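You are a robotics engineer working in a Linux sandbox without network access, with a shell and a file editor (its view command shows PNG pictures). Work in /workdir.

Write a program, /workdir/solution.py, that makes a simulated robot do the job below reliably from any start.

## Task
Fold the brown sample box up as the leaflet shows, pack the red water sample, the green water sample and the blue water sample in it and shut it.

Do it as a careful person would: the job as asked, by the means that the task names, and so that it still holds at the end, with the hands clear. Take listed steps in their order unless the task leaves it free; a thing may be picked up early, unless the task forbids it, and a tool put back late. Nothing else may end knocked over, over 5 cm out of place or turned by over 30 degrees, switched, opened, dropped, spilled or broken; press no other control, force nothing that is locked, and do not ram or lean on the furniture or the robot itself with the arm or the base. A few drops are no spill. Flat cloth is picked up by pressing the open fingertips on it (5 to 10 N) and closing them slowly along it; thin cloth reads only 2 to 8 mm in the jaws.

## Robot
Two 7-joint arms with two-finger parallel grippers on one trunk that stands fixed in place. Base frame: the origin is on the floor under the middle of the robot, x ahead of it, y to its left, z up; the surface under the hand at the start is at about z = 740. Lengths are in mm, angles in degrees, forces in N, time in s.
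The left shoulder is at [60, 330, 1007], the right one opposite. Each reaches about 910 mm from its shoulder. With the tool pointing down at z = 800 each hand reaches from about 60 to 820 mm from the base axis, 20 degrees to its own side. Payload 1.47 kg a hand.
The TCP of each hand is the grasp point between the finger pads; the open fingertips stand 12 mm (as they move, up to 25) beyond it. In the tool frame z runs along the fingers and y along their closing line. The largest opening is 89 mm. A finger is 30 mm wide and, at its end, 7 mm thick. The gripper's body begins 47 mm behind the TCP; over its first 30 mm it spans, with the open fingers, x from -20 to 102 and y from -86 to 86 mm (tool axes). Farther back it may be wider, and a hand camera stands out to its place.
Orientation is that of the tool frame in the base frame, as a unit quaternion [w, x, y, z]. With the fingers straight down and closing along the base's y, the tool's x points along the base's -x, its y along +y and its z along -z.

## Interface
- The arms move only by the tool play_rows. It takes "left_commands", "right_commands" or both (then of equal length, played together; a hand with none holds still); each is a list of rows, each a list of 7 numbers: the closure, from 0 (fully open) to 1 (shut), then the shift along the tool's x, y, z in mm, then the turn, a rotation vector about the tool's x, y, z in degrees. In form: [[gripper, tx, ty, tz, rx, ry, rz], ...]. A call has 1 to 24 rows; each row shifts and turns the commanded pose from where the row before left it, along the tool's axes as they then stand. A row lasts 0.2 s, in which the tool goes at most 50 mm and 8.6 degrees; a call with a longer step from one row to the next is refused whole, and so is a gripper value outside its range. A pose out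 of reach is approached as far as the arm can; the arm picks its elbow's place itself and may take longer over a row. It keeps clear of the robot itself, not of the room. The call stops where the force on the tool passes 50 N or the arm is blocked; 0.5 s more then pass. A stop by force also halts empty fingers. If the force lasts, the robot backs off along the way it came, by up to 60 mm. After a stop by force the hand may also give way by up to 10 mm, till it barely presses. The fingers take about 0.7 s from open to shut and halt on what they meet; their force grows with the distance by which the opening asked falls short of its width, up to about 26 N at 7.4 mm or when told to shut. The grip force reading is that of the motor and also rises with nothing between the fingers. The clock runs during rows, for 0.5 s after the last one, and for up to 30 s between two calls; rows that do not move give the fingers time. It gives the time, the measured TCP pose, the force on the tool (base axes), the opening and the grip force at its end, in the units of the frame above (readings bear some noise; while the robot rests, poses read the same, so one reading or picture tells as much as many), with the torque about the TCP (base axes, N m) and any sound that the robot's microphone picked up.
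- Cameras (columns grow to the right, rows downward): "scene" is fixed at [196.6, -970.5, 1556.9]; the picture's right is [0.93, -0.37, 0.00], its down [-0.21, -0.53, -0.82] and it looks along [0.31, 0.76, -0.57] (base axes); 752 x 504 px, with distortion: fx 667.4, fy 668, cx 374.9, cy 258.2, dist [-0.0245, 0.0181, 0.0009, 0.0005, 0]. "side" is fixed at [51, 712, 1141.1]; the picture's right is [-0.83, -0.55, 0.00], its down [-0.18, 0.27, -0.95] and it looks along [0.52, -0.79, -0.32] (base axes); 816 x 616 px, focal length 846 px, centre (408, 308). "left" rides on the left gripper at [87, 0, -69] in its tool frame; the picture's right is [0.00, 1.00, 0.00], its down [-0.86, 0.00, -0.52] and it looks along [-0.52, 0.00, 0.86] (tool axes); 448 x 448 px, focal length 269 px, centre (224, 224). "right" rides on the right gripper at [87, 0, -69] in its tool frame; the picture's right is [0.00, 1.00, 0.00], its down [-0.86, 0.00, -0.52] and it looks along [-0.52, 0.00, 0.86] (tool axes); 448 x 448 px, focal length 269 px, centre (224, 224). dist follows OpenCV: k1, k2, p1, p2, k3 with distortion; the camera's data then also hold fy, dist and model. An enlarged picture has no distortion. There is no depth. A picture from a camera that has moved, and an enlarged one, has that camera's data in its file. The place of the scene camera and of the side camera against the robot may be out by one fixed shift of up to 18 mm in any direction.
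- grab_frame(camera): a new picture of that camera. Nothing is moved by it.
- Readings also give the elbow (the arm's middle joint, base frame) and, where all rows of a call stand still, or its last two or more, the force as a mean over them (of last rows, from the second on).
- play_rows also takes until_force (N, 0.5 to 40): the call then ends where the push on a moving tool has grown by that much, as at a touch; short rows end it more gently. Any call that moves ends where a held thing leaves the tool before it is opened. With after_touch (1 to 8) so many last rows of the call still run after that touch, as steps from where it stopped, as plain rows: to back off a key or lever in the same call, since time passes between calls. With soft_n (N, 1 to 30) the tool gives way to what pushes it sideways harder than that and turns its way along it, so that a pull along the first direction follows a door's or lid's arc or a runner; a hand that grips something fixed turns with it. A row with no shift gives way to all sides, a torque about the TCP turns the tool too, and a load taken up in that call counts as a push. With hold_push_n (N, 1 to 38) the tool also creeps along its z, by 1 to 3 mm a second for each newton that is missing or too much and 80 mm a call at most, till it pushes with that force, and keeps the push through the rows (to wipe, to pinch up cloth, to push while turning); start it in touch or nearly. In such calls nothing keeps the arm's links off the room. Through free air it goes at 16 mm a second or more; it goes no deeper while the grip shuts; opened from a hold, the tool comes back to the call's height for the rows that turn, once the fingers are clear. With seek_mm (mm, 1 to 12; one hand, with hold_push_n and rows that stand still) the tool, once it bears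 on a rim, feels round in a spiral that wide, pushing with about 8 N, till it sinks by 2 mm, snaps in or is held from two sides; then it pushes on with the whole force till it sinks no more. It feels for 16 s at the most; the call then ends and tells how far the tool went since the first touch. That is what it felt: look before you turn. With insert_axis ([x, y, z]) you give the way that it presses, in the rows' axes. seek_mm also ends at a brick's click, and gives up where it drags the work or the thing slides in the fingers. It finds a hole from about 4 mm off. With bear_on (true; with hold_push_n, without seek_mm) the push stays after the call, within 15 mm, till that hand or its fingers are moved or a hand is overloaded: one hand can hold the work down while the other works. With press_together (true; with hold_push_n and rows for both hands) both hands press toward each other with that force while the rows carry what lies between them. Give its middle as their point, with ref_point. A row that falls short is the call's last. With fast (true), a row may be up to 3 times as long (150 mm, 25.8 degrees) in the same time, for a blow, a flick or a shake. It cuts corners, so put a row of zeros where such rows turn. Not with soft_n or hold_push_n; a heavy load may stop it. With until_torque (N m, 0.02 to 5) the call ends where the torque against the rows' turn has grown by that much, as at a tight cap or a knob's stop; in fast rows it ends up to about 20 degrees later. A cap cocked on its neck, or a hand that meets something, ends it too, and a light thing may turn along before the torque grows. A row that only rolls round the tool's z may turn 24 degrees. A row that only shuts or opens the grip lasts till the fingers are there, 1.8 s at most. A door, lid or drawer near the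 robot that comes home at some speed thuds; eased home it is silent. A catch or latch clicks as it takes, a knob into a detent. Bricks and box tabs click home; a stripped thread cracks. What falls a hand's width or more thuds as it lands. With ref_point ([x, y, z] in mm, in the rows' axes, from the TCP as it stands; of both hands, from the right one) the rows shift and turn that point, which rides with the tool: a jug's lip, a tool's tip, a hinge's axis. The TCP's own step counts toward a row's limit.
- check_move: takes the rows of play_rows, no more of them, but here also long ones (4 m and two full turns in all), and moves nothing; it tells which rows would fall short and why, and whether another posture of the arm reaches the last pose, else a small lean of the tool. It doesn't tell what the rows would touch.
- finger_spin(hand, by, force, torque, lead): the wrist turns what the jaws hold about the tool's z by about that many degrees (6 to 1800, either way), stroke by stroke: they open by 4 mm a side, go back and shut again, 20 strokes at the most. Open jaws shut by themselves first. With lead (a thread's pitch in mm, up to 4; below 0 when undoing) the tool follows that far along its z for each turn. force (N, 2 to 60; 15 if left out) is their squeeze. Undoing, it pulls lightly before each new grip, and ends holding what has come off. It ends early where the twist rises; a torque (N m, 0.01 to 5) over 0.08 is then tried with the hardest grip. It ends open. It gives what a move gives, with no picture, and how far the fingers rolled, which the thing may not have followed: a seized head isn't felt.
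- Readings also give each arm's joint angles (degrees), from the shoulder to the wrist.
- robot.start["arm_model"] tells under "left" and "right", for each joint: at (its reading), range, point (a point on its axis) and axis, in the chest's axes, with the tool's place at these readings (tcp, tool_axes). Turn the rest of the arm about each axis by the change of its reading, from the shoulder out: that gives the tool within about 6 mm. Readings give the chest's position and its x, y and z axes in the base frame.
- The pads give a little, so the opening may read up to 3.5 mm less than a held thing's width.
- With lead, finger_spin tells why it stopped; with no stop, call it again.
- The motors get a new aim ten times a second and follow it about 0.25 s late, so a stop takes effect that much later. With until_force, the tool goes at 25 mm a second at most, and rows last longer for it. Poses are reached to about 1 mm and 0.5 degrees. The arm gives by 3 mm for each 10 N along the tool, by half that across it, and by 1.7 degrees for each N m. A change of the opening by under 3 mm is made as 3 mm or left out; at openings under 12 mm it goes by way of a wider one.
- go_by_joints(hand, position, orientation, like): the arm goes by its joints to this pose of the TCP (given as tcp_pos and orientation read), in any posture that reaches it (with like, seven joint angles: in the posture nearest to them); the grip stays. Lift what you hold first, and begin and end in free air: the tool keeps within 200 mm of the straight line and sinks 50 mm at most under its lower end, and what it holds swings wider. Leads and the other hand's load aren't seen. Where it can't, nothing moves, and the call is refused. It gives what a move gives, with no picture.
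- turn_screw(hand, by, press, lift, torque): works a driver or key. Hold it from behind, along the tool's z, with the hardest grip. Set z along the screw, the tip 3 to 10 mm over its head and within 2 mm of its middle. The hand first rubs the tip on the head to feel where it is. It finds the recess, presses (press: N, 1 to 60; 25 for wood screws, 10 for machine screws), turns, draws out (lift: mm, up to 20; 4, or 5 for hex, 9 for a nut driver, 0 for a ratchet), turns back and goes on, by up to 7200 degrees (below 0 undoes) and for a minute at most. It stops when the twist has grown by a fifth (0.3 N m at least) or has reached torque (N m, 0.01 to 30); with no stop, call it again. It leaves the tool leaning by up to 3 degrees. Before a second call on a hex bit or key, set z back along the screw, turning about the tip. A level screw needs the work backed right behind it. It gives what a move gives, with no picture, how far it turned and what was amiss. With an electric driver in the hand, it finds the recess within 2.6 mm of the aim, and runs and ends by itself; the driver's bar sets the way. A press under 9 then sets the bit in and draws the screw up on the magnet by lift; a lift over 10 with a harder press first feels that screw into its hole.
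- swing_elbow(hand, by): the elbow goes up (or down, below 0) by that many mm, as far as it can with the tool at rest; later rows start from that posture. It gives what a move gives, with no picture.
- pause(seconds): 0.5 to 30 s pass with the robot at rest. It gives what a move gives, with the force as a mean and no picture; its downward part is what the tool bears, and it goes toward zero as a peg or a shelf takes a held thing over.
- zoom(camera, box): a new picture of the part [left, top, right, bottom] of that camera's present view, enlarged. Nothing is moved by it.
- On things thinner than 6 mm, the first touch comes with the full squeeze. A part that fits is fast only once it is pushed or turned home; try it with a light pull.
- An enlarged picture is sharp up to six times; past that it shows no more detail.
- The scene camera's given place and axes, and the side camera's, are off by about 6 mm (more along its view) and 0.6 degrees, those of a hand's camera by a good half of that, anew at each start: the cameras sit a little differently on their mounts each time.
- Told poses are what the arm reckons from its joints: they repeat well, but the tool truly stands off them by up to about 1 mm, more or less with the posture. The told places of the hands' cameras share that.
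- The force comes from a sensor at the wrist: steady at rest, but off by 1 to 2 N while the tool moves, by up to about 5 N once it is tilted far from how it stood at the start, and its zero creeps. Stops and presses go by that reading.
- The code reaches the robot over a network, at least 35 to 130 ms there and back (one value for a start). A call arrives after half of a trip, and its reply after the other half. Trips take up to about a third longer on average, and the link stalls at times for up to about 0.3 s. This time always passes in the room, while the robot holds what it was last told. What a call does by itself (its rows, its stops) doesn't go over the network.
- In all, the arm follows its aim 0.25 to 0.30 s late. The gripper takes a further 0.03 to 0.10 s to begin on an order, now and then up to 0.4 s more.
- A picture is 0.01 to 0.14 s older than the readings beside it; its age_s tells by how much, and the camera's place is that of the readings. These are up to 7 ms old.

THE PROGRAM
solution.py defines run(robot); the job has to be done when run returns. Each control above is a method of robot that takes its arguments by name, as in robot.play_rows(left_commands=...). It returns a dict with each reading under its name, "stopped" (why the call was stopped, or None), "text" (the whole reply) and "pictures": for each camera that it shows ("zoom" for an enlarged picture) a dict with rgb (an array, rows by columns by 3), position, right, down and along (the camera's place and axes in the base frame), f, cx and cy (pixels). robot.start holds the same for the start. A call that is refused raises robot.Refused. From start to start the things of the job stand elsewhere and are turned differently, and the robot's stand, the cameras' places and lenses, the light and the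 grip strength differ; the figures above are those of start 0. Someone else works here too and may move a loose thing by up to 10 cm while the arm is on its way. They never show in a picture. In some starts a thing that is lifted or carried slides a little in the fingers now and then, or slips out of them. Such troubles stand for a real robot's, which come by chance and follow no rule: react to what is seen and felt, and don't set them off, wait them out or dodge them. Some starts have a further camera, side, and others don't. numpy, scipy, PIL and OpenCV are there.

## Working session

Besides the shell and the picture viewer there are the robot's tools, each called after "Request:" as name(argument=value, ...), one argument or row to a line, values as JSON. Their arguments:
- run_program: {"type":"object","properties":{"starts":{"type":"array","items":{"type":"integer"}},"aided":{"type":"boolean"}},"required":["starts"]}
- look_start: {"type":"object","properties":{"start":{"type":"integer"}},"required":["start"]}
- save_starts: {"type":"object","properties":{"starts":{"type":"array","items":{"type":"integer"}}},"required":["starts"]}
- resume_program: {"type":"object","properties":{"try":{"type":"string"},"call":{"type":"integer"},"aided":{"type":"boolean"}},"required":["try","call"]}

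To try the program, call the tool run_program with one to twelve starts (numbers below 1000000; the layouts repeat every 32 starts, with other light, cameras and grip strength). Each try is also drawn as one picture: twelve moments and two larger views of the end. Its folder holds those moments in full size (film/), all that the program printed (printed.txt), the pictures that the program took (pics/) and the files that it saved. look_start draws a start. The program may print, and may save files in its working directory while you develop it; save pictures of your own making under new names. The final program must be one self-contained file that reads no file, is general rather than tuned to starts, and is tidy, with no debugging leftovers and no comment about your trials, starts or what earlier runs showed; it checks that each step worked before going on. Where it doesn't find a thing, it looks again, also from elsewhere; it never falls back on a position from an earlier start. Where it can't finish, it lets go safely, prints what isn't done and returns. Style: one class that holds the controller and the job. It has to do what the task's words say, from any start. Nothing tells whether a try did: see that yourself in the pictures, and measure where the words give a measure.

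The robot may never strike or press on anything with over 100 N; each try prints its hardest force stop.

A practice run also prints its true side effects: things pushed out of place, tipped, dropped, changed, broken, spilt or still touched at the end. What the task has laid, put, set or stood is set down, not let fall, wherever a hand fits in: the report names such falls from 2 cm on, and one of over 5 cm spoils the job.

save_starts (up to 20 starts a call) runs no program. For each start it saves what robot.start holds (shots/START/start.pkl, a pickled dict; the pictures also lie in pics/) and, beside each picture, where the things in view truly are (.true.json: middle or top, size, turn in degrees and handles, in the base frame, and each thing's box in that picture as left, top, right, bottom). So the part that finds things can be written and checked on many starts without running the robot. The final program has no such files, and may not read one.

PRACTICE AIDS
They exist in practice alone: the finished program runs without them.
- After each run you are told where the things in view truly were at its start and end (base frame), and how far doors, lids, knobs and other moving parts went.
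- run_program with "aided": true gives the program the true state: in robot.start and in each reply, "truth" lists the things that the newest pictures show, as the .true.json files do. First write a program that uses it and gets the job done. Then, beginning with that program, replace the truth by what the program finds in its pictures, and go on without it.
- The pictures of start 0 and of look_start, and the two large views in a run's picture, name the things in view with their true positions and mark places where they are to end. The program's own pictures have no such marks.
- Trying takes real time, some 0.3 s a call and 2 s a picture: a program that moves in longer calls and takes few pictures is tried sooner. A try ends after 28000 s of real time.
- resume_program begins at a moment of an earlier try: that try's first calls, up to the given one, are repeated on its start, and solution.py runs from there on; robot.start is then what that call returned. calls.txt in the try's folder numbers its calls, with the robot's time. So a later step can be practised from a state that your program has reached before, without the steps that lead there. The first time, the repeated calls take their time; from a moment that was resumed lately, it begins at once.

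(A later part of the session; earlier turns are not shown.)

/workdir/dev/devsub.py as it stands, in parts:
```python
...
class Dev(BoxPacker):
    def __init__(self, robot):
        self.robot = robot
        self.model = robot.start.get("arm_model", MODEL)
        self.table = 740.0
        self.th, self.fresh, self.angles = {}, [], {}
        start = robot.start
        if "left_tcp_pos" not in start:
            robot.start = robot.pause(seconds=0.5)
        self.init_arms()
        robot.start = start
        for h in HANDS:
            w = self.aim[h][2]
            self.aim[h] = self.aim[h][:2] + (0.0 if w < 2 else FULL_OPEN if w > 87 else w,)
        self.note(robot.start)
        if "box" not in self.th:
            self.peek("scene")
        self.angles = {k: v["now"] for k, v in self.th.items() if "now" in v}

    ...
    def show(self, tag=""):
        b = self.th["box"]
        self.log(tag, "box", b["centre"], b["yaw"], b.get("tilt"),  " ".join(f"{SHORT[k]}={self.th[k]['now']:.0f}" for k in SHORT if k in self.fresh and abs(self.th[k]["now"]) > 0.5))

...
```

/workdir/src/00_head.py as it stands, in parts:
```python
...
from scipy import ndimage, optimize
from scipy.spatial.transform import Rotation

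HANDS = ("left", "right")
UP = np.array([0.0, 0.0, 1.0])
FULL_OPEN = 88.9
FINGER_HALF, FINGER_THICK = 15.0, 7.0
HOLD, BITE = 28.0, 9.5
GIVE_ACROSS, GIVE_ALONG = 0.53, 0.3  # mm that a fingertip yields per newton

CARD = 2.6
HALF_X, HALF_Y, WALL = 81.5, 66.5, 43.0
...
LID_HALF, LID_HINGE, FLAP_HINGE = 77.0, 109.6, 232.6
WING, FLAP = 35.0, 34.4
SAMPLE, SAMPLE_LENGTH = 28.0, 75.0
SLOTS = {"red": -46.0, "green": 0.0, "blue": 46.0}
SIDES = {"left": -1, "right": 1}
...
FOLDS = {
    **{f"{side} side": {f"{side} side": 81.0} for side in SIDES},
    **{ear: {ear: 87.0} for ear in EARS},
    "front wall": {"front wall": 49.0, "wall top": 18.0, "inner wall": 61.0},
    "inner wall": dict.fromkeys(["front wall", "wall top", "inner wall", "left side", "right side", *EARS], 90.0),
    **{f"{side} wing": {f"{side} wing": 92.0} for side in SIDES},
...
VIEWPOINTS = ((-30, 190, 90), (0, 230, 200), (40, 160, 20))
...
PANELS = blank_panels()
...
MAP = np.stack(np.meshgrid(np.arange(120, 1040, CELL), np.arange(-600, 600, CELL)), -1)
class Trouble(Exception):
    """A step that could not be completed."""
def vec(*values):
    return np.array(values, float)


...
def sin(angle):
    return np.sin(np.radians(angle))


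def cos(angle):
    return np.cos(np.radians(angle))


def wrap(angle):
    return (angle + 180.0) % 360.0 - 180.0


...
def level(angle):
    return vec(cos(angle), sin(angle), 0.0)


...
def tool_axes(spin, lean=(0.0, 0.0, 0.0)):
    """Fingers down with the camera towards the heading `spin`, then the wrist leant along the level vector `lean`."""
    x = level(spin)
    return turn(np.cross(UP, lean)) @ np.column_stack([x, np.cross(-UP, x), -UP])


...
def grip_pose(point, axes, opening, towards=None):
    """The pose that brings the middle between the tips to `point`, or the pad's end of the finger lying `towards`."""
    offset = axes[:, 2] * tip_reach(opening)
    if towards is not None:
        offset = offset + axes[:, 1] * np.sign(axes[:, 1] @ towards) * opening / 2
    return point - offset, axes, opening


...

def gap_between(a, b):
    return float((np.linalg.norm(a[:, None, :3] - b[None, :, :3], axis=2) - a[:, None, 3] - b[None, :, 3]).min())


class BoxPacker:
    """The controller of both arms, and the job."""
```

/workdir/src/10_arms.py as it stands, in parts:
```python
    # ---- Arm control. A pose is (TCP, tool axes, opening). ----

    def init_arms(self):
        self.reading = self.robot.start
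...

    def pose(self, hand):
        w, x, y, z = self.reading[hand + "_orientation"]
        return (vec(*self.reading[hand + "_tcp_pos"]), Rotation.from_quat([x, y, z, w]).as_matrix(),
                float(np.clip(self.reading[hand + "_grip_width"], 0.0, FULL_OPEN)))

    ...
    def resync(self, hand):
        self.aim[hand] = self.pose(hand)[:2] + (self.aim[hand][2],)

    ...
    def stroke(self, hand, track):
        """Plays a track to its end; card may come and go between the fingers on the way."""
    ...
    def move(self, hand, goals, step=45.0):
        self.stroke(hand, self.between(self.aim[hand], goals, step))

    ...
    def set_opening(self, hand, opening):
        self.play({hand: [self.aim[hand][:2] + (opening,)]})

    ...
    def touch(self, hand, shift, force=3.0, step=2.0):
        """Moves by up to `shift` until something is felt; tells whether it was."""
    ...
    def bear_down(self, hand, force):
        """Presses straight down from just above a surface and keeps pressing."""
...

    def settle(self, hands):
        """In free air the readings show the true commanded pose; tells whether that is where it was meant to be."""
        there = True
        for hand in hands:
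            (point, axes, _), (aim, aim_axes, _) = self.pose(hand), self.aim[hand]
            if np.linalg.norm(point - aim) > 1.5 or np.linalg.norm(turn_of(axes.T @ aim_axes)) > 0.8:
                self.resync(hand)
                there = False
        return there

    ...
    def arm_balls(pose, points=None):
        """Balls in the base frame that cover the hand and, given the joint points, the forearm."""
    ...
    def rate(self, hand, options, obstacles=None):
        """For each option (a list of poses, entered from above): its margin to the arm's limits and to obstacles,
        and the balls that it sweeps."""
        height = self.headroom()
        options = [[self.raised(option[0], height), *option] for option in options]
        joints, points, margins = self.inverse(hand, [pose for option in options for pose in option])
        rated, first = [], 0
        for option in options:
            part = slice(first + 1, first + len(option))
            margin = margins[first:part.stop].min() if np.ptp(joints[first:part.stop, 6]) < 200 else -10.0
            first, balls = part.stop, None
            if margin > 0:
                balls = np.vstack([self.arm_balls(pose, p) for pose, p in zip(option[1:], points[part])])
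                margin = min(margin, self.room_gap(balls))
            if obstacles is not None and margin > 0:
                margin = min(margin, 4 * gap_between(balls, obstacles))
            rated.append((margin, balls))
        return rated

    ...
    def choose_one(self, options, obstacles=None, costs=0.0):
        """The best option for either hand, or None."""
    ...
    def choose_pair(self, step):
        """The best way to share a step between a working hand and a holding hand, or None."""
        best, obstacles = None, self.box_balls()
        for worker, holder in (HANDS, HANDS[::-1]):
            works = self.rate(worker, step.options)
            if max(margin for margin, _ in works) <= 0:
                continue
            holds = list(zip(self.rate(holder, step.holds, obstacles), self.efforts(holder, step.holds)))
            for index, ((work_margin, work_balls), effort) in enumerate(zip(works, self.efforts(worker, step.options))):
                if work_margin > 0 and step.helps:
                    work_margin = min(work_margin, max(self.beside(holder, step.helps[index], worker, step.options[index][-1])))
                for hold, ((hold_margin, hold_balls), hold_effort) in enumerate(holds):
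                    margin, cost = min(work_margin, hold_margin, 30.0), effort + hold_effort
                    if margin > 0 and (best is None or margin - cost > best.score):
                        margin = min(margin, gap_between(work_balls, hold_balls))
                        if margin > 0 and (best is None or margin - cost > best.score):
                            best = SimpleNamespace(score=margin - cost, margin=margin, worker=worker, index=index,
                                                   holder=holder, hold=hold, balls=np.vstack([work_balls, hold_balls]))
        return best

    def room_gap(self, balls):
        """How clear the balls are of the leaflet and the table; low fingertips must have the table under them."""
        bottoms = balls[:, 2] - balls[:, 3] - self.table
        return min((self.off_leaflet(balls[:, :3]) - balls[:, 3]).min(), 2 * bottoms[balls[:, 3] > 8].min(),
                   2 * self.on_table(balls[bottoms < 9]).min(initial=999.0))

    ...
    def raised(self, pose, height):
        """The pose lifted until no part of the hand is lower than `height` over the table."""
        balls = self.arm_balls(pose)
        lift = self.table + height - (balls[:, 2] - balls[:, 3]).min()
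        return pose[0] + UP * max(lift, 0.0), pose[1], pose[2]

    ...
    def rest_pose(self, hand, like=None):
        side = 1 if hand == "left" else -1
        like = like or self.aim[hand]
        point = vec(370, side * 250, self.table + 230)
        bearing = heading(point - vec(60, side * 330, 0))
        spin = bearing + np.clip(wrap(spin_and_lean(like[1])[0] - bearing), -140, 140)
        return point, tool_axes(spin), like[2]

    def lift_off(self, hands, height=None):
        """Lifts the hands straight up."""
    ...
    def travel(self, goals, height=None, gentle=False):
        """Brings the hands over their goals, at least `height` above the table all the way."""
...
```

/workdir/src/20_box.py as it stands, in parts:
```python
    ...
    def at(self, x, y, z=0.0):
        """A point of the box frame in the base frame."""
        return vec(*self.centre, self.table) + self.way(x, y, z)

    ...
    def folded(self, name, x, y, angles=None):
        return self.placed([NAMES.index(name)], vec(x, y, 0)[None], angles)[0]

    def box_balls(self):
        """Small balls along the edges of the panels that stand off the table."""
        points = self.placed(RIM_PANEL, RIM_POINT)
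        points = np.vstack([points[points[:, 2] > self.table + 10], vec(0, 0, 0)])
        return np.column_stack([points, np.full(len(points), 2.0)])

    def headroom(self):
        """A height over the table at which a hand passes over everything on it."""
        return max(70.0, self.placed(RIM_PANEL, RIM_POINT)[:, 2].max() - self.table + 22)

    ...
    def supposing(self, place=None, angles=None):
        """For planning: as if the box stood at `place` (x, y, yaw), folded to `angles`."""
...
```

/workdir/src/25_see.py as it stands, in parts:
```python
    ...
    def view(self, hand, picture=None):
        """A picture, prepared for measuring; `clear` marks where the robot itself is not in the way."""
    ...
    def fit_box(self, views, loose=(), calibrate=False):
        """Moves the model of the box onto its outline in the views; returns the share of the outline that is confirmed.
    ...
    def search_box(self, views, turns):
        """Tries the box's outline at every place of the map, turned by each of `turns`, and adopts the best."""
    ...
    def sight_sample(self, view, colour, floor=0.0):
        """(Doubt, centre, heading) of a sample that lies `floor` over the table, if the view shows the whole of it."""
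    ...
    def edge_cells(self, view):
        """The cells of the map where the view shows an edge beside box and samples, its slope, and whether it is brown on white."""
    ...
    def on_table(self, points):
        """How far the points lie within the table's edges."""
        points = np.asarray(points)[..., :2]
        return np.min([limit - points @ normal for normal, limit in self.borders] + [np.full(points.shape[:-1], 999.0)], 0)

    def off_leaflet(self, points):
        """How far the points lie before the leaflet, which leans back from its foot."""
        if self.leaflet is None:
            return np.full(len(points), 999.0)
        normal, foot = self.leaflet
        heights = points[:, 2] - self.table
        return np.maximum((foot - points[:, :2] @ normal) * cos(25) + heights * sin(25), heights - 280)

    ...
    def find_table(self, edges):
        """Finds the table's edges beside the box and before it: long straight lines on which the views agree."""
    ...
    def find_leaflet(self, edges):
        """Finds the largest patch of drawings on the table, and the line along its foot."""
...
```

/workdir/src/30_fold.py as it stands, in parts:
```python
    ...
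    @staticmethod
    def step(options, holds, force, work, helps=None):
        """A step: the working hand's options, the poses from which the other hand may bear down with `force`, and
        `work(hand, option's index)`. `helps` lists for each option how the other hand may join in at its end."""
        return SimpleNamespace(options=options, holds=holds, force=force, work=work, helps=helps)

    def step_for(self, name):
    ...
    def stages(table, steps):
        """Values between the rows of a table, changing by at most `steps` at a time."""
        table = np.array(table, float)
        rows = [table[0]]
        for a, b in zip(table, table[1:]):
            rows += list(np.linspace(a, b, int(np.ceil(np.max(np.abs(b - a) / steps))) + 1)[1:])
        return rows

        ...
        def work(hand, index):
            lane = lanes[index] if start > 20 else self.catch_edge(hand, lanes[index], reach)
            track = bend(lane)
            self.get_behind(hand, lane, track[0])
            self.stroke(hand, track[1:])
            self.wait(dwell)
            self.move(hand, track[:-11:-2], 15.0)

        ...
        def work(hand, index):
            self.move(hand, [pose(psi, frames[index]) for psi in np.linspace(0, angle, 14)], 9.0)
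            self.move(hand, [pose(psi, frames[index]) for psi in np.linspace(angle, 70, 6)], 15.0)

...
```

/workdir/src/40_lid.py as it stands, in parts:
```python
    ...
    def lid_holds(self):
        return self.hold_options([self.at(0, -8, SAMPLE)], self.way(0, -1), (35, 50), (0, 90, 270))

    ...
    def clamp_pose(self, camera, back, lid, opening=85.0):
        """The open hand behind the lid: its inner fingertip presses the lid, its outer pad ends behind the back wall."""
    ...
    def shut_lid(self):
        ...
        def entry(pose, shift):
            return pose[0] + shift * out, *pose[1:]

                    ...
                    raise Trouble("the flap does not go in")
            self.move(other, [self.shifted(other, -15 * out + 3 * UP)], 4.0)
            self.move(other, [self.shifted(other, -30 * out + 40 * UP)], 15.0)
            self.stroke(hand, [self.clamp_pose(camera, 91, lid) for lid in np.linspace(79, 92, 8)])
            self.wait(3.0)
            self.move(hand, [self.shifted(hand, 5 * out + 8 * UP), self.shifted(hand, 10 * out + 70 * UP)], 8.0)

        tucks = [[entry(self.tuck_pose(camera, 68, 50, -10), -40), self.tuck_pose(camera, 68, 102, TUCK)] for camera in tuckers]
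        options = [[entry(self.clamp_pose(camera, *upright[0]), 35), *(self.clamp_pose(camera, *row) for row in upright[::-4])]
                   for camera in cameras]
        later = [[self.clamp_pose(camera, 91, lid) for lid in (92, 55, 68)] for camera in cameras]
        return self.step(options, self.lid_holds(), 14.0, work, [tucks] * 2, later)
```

```bash
cd /workdir && python3 - <<'E'
p='/workdir/src/40_lid.py'; s=open(p).read()
s=s.replace('''        options = [[entry(self.clamp_pose(camera, *upright[0]), 35), *(self.clamp_pose(camera, *row) for row in upright[::-4])]
                   for camera in cameras]
        later = [[self.clamp_pose(camera, 91, lid) for lid in (92, 55, 68)] for camera in cameras]
        return self.step(options, self.lid_holds(), 14.0, work, [tucks] * 2, later)
''','''        options = [[entry(self.clamp_pose(camera, *upright[0]), 35),
                    *(self.clamp_pose(camera, *row) for row in ((70, 25), (91, 38), (91, 92), (91, 55), (91, 70)))]
                   for camera in cameras]
        return self.step(options, self.lid_holds(), 14.0, work, [tucks] * 2, held=3)
''')
open(p,'w').write(s)
p='/workdir/src/30_fold.py'; s=open(p).read()
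s=s.replace('''    def step(options, holds, force, work, helps=None):
        """A step: the working hand's options, the poses from which the other hand may bear down with `force`, and
        `work(hand, option's index)`. `helps` lists for each option how the other hand may join in at its end."""
        return SimpleNamespace(options=options, holds=holds, force=force, work=work, helps=helps)
''','''    def step(options, holds, force, work, helps=None, held=None):
        """A step: the working hand's options, the poses from which the other hand may bear down with `force`, and
        `work(hand, option's index)`. `helps` lists for each option how the other hand may join in at its end;
        that hand then holds only during the first `held` poses."""
        return SimpleNamespace(options=options, holds=holds, force=force, work=work, helps=helps, held=held)
''')
open(p,'w').write(s)
p='/workdir/src/10_arms.py'; s=open(p).read()
s=s.replace('''                balls = np.vstack([self.arm_balls(pose, p) for pose, p in zip(option[1:], points[part])])
                margin = min(margin, self.room_gap(balls))
''','''                balls = np.array([self.arm_balls(pose, p) for pose, p in zip(option[1:], points[part])])
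                margin = min(margin, self.room_gap(balls.reshape(-1, 4)))
''')
s=s.replace('gap_between(work_balls, hold_balls))','gap_between(work_balls[:step.held], hold_balls))')
s=s.replace('''    def settle(self''','''    def heard(self, sound):
        return sum(line.count(sound) for line in self.reading["text"].splitlines() if line.startswith("heard"))

    def settle(self''')
open(p,'w').write(s)
p='/workdir/src/00_head.py'; s=open(p).read()
s=s.replace('''def gap_between(a, b):
    return float((np.linalg.norm(a[:, None, :3] - b[None, :, :3], axis=2) - a[:, None, 3] - b[None, :, 3]).min())
''','''def gap_between(a, b):
    a, b = a.reshape(-1, 4), b.reshape(-1, 4)
    return float((distance.cdist(a[:, :3], b[:, :3]) - a[:, 3:] - b[:, 3]).min())


def outside(polygon, points):
    """How far level points lie outside a convex polygon."""
    return vec(*(-cv2.pointPolygonTest(polygon, (float(x), float(y)), True) for x, y in points))
''')
s=s.replace('from scipy.spatial.transform','from scipy.spatial import distance\nfrom scipy.spatial.transform')
s=s.replace('HOLD, BITE = 28.0, 9.5\n','HOLD, BITE, SEAT = 28.0, 9.5, 40.0  # forces: holding the blank, catching an edge, seating the tabs\n')
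s=s.replace('WING, FLAP = 35.0, 34.4\n','TUCK = 7.0  # how far the flap is pushed beyond its place, for what card and fingers yield\n')
open(p,'w').write(s)
E
cat > src/50_samples.py <<'E'

    # ---- The samples. ----

    def sample_balls(self, colours):
        return np.array([(*(self.samples[colour][0] + k * level(self.samples[colour][1])[:2]), self.table + SAMPLE / 2, 16.0)
                         for colour in colours for k in (-23, 0, 23)]).reshape(-1, 4)

    def holding(self, grip, centre, angle, floor=0.0, opening=None):
        """The pose in which the hand has a lying sample in the given grip: (camera's heading from its axis, lean)."""
        camera, lean = grip
        width = SAMPLE_LENGTH if camera % 180 else SAMPLE
        axes = tool_axes(angle + camera, -lean * level(angle + camera))
        depth = (SAMPLE / 2 - 6 - (FINGER_HALF - 2) * sin(lean)) / cos(lean)
        point = grip_pose(vec(*centre, self.table + floor + SAMPLE / 2) + depth * axes[:, 2], axes, width)[0]
        return point, axes, width if opening is None else min(width + opening, FULL_OPEN)

    def choose_carry(self, colour, places, cameras):
        """The best hand, grip and jaw opening to take a sample to one of the places (centre, heading, floor), or None."""
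        obstacles = np.vstack([self.box_balls(), self.sample_balls(set(SLOTS) - {colour})])
        for gap, margin in ((24.0, 0.0), (12.0, 0.0), (12.0, 3.0)):
            plans = list(itertools.product(itertools.product(cameras, (0, 20, 35)), range(len(places))))
            options = [[self.holding(grip, *self.samples[colour], opening=gap), self.holding(grip, *places[k], opening=7.0)]
                       for grip, k in plans]
            choice = self.choose_one(options, obstacles - (0, 0, 0, margin),
                                     [0.15 * lean + 4 * (camera % 180 > 0) + 0.2 * k for (camera, lean), k in plans])
            if choice:
                grip, k = plans[choice.index]
                return choice.hand, grip, gap, places[k]
        return None

    def carry(self, colour, places, cameras=(0, 180)):
        """Takes a sample, after a close look at it, and sets it down on one of the places; tells whether it arrived."""
        for _ in range(4):
            plan = self.choose_carry(colour, places, cameras)
            if plan is None:
                return False
            hand, grip, gap, place = plan
            other = HANDS[hand == "left"]
            centre, angle = self.samples[colour]
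            self.travel({hand: self.holding(grip, centre, angle, opening=30.0), other: self.rest_pose(other)}, self.headroom() + 15)
            sighting = self.sight_sample(self.view(hand), colour)
            if sighting is None:
                self.find_samples([colour])
                continue
            self.samples[colour] = vec(*sighting[1]), angle + wrap(2 * (sighting[2] - angle)) / 2
            if np.linalg.norm(self.samples[colour][0] - centre) < 12 and abs(self.samples[colour][1] - angle) < 15:
                break
        else:
            raise Trouble(f"the {colour} sample cannot be seen from close by")
        pick, put = self.holding(grip, *self.samples[colour], opening=gap), self.holding(grip, *place, opening=-8.0)
        self.move(hand, [self.raised(pick, self.headroom())])
        self.move(hand, [pick], 15.0)
        self.set_opening(hand, put[2])
        if self.pose(hand)[2] < put[2] + 3:
            raise Trouble(f"the {colour} sample is not between the fingers")
        self.travel({hand: put}, self.headroom() - 8, gentle=True)
        if self.pose(hand)[2] < put[2] + 3:
            raise Trouble(f"the {colour} sample slipped out")
        self.samples[colour] = vec(*place[0]), place[1]
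        if not self.touch(hand, put[0] - self.aim[hand][0] + 12 * UP, 6.0, 10.0):
            self.touch(hand, -16 * UP, 3.0)
        self.set_opening(hand, put[2] + 15)
        self.lift_off([hand])
        return True

    def park(self, colour, keep_out):
        """Lays a sample aside, on free table within easy reach and outside the convex polygon `keep_out`."""
        spots = MAP[::8, ::8].reshape(-1, 2)
        others = distance.cdist(spots, [self.samples[other][0] for other in SLOTS if other != colour]).min(1)
        reach = distance.cdist(spots, [(60, 330), (60, -330)]).min(1)
        room = np.min([self.on_table(spots) - 45, self.off_leaflet(np.column_stack([spots, np.full(len(spots), self.table)])) - 70,
                       outside(keep_out, spots) - 50, others - 90, 660 - reach, reach - 260, spots[:, 0] - 230], 0)
        way = np.linalg.norm(spots - self.samples[colour][0], axis=1)
        order = [k for k in np.argsort(0.03 * way - np.minimum(room, 20)) if room[k] > -15]
        for batch in (order[:2], order[2:40:8]):
            places = [(spots[k], angle, 0.0) for k in batch for angle in (0, 90, 180, 270)]
            if places and self.carry(colour, places, (0, 90, 180, 270)):
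                return
        raise Trouble(f"the {colour} sample cannot be laid aside")

    def is_packed(self, colour):
        offset = vec(*(self.samples[colour][0] - self.centre), 0)
        return (abs(offset @ self.way(1, 0) - SLOTS[colour]) < 9 and abs(offset @ self.way(0, 1) - 4) < 20
                and abs(cos(self.samples[colour][1] - self.yaw)) < sin(15))

    def pack(self, colour):
        """Lays a sample into its place in the box, lengthwise from front to back."""
        def places():
            return [(self.at(SLOTS[colour], 4)[:2], self.yaw + end, CARD) for end in (90, -90)]

        if not self.carry(colour, places()):
            self.park(colour, self.outline())
            if not self.carry(colour, places()):
                raise Trouble(f"the {colour} sample cannot be brought to the box")
E
cat > src/60_place.py <<'E'

    # ---- Where the box should stand, so that both hands can work on it. ----

    def can_do(self, todo, index, place=None, margin=5.0):
        """Whether the hands could do the step `todo[index]` with the box at `place`, after the steps before it."""
        with self.supposing(place, {panel: angle for name in todo[:index] for panel, angle in FOLDS[name].items()}):
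            choice = self.choose_pair(self.step_for(todo[index]))
        return choice is not None and choice.margin > margin

    def standing_room(self, place):
        """How far the box's floor lies within the table's edges, and its outline before the leaflet."""
        with self.supposing(place):
            floor = [self.at(x, y) for x in (-HALF_X, HALF_X) for y in (-HALF_Y, HALF_Y)]
            outline = self.outline()
        return vec(self.on_table(floor).min(), self.off_leaflet(np.column_stack([outline, np.full(len(outline), self.table)])).min())

    def swept(self, path):
        """The convex polygon that the box covers on its way along the path."""
        corners = []
        for place in path:
            with self.supposing(place):
                corners.append(self.outline())
        return cv2.convexHull(np.vstack(corners))[:, 0]

    def in_the_way(self, path):
        """The samples on the table that the box would meet on the path."""
        loose = [colour for colour in SLOTS if not self.is_packed(colour)]
        gaps = np.full(3 * len(loose), np.inf)
        for place in path[1:]:
            gaps = np.minimum(gaps, outside(self.swept([place]), self.sample_balls(loose)[:, :2]))
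        now = outside(self.outline(), self.sample_balls(loose)[:, :2])
        return [colour for colour, near in zip(loose, (gaps < np.minimum(now - 2, 20)).reshape(-1, 3)) if near.any()]

    def drag_tracks(self, path):
        """The ways in which a hand can have the box by a standing side all along the path."""
        tracks = []
        for (side, s), camera in itertools.product(SIDES.items(), (90, 270)):
            angle = self.angles.get(f"{side} side", 0.0)
            if angle > 60:
                track = []
                for place in path:
                    with self.supposing(place):
                        track.append(grip_pose(self.folded(f"{side} side", s * (HALF_X + 15), 0), tool_axes(self.yaw + camera), 0.0))
                tracks.append([track[0][:2] + (22 + 90 * max(cos(angle), 0),), *track])
        return tracks

    def drag_path(self, goal):
        """A path on which the box can be slid to the goal: turning first, meanwhile or last; or None."""
        start = vec(*self.centre, self.yaw)
        goal = vec(*goal[:2], self.yaw + wrap(goal[2] - self.yaw))
        least, paths = np.minimum(self.standing_room(start) - 3, 10), []
        for corner in ((start + goal) / 2, vec(*goal[:2], start[2]), vec(*start[:2], goal[2])):
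            path = self.stages([start, corner, goal], [12, 12, 4])
            if all((self.standing_room(place) > least).all() for place in path[::2]):
                paths.append((len(self.in_the_way(path[::-3][::-1])), len(paths), path))
        for _, _, path in sorted(paths):
            if self.choose_one(self.drag_tracks([path[0], *path[::-5][::-1]])):
                return path
        return None

    def find_place(self, todo):
        """The path to a place at which as many as possible of the next steps can be done."""
        ranked = []
        for place in itertools.product(range(380, 621, 30), range(-210, 151, 30), range(-180, 180, 30)):
            swing = abs(wrap(place[2] - self.yaw))
            if swing < 135 and (self.standing_room(place) > (15, 20)).all():
                crowd = len(self.in_the_way([None, place]))
                ranked.append((np.linalg.norm(place[:2] - self.centre) / 60 + swing / 30 + 2 * crowd, place))
        best, most, hard = None, 0, []
        for _, place in sorted(ranked):
            failed = next((k for k in dict.fromkeys([*hard, *range(most, -1, -1)]) if not self.can_do(todo, k, place)), None)
            if failed is not None:
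                hard = [failed] + [k for k in hard if k != failed][:2]
                continue
            path = self.drag_path(place)
            if path:
                best, most = path, next((k for k in range(most + 1, len(todo)) if not self.can_do(todo, k, place)), len(todo))
                if most == len(todo):
                    break
        if best is None:
            raise Trouble("there is no place at which both hands can work on the box")
        return best

    def drag(self, path):
        """Clears the way, takes the box by a standing side and slides it along the path."""
        for colour in self.in_the_way(path):
            self.park(colour, self.swept(path))
        tracks = self.drag_tracks(path)
        choice = self.choose_one(tracks)
        if choice is None:
            raise Trouble("no hand can slide the box")
        hand, other, before = choice.hand, HANDS[choice.hand == "left"], vec(*self.centre, self.yaw)
        self.travel({hand: tracks[choice.index][0], other: self.rest_pose(other)})
        self.confirm_box([hand])
        track = self.drag_tracks(path + np.linspace(vec(*self.centre, self.yaw) - before, 0, len(path)))[choice.index]
        self.move(hand, track[:1], 15.0)
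        self.set_opening(hand, 0.0)
        self.stroke(hand, track[2:])
        self.set_opening(hand, track[0][2])
        self.centre, self.yaw = path[-1][:2], path[-1][2]
        self.lift_off([hand])
E
cat > src/70_job.py <<'E'

    # ---- Finding things, and the job itself. ----

    def look(self, viewpoint, spot=None, height=300.0):
        """Both hands' views of a spot (the middle of the box, unless given) from high above."""
        ahead, aside, spin = VIEWPOINTS[viewpoint % len(VIEWPOINTS)]
        x, y = np.clip(self.outline().mean(0) if spot is None else spot, (400, -130), (560, 130))
        self.travel({hand: (vec(x + ahead, y - s * aside, self.table + height + 15), tool_axes(-s * spin), FULL_OPEN)
                     for hand, s in SIDES.items()}, height - 40)
        return [self.view(hand) for hand in HANDS]

    def note_samples(self, views, colours):
        """Notes where the views show these samples; returns those that they don't show."""
        missing = []
        for colour in colours:
            sightings = [s for s in (self.sight_sample(view, colour) for view in views) if s]
            if sightings:
                latest = [s for s in sightings if np.linalg.norm(vec(*s[1]) - sightings[-1][1]) < 25]
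                self.samples[colour] = np.median([s[1] for s in latest], 0), min(latest)[2]
            else:
                missing.append(colour)
        return missing

    def find_samples(self, colours):
        """Looks from one place after another until the samples are found."""
        spots = [self.samples[colours[0]][0]] * 3 if colours[0] in self.samples else []
        for viewpoint, spot in enumerate(spots + [(560, 130), (560, -130), (400, 130), (400, -130)] * 2):
            colours = self.note_samples(self.look(viewpoint, spot), colours)
            if not colours:
                return
        raise Trouble(f"the {colours[0]} sample cannot be found")

    def survey(self):
        """Finds the blank, the samples, the table's edges and the leaflet."""
        views = [self.view(hand, self.robot.start["pictures"][hand]) for hand in HANDS]
        for spot in ((500, -30), (540, 60), (460, -100)):
            for viewpoint in (1, 2, 0):
                views += self.look(viewpoint, spot, 320.0)
            self.table, self.mounts = TABLE, {hand: np.zeros(6) for hand in HANDS}
            self.search_box(views, range(0, 360, 4))
            if self.fit_box(views, calibrate=True) > 0.7:
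                break
            views = []
        else:
            raise Trouble("the blank cannot be found")
        missing = self.note_samples(views, list(SLOTS))
        edges = [self.edge_cells(view) for view in views]
        self.find_table(edges)
        self.find_leaflet(edges)
        if missing:
            self.find_samples(missing)

    def confirm_box(self, hands):
        """A close look from where the hands hover: corrects the box's place, which must be about the expected one."""
        before = self.centre, self.yaw
        if self.fit_box([self.view(hand) for hand in hands]) < 0.5:
            self.centre, self.yaw = before
            self.check_box(())

    def check_box(self, loose):
        """Looks at the whole box, and measures its place and the angles of the `loose` creases."""
        views = self.look(0)
        self.fit_box(views, loose)
        self.note_samples(views, [colour for colour in SLOTS if not self.is_packed(colour)])

    def fold(self, todo):
        """One try at the first of the steps to do."""
        name = todo[0]
        if not self.can_do(todo, 0, margin=2.0):
            self.drag(self.find_place(todo))
            self.check_box(())
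        step = self.step_for(name)
        choice = self.choose_pair(step)
        if choice is None:
            raise Trouble(f"the hands cannot both reach the {name}")
        for colour in SLOTS:
            if not self.is_packed(colour) and gap_between(choice.balls, self.sample_balls([colour])) < 6:
                with self.supposing(angles=dict.fromkeys(PANELS, 0.0)):
                    flat = self.outline()
                self.park(colour, cv2.convexHull(np.float32([c + 35 * level(a)[:2] for c in flat for a in range(0, 360, 45)]))[:, 0])
        self.travel({choice.worker: step.options[choice.index][0], choice.holder: step.holds[choice.hold][0]})
        self.confirm_box(HANDS)
        step = self.step_for(name)
        hold = step.holds[choice.hold][0]
        self.move(choice.holder, [hold], 30.0)
        self.bear_down(choice.holder, step.force)
        self.centre = self.centre + 0.5 * (self.pose(choice.holder)[0] - hold[0])[:2]
        step = self.step_for(name)
        self.move(choice.worker, step.options[choice.index][:1], 30.0)
        step.work(choice.worker, choice.index)
        self.angles.update(FOLDS[name])
        self.lift_off(HANDS)

    def is_folded(self, name):
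        self.check_box(tuple(FOLDS[name]))
        return all(self.angles[panel] > angle - 14 for panel, angle in FOLDS[name].items())

    def let_go(self):
        """Opens what is shut on something and lifts both hands clear."""
        for hand in HANDS:
            self.resync(hand)
            if hand not in self.bearing and self.reading[hand + "_gripper_force"] > 8:
                self.set_opening(hand, min(self.pose(hand)[2] + 14, FULL_OPEN))
        for hand in sorted(HANDS, key=self.bearing.__contains__):
            self.lift_off([hand])

    def insist(self, what, attempt, done):
        """Tries until a look shows that it is done."""
        for _ in range(4):
            try:
                attempt()
            except (Trouble, self.robot.Refused) as trouble:
                print(f"While trying to {what}: {trouble}.")
                self.let_go()
            if done():
                return
        raise Trouble(f"could not {what}")

    def do_job(self):
        self.survey()
        todo = list(FOLDS)
        if not self.can_do(todo, 0, margin=10.0) and self.can_do(todo[1:], 0, margin=2.0):
            todo[:2] = todo[1::-1]
        while todo:
            if todo[0] == "back wall":
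                for colour in SLOTS:
                    self.insist(f"pack the {colour} sample", lambda: self.pack(colour), lambda: self.sees_packed(colour))
            self.insist(f"fold the {todo[0]}", lambda: self.fold(todo), lambda: self.is_folded(todo[0]))
            todo.pop(0)

    def sees_packed(self, colour):
        self.check_box(())
        self.find_samples([colour])
        return self.is_packed(colour)

    def run(self):
        try:
            self.do_job()
            print("The box is folded, packed and shut.")
        except (Trouble, self.robot.Refused) as trouble:
            print(f"Not done: {trouble}.")
        try:
            self.let_go()
            self.travel({hand: self.rest_pose(hand) for hand in HANDS})
        except (Trouble, self.robot.Refused) as trouble:
            print(f"The hands stay where they are: {trouble}.")
E
cat > src/90_run.py <<'E'


def run(robot):
    BoxPacker(robot).run()
E
python3 - <<'E'
p='/workdir/src/10_arms.py'; s=open(p).read()
p0='/workdir/src/00_head.py'; s0=open(p0).read()
s0=s0[:s0.index('    # ---- Arm control')]+'''    def __init__(self, robot):
        self.robot, self.reading, self.model = robot, robot.start, robot.start["arm_model"]
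        self.chest = vec(*self.reading["chest position"]), np.array(self.reading["chest axes"], float).T
        self.aim = {hand: self.pose(hand) for hand in HANDS}
        self.bearing = set()
        self.table, self.borders, self.leaflet = TABLE, [], None
        self.mounts = {hand: np.zeros(6) for hand in HANDS}
        self.centre, self.yaw, self.angles = vec(500, 0), 0.0, {}
        self.samples = {}

'''+'''    # ---- Arm control. A pose is (TCP, tool axes, opening). ----

'''+s0[s0.index('    def pose(self, hand)'):] if '    def pose(self, hand)' in s0 else s0
print('pose in head' , '    def pose(self, hand)' in s0)
print(s[:300])
E
```

```text
pose in head False
    # ---- Arm control. A pose is (TCP, tool axes, opening). ----

    def init_arms(self):
        self.reading = self.robot.start
        self.aim = {hand: self.pose(hand) for hand in HANDS}
        self.chest = vec(*self.reading["chest position"]), np.array(self.reading["chest axes"], float).T
  
```

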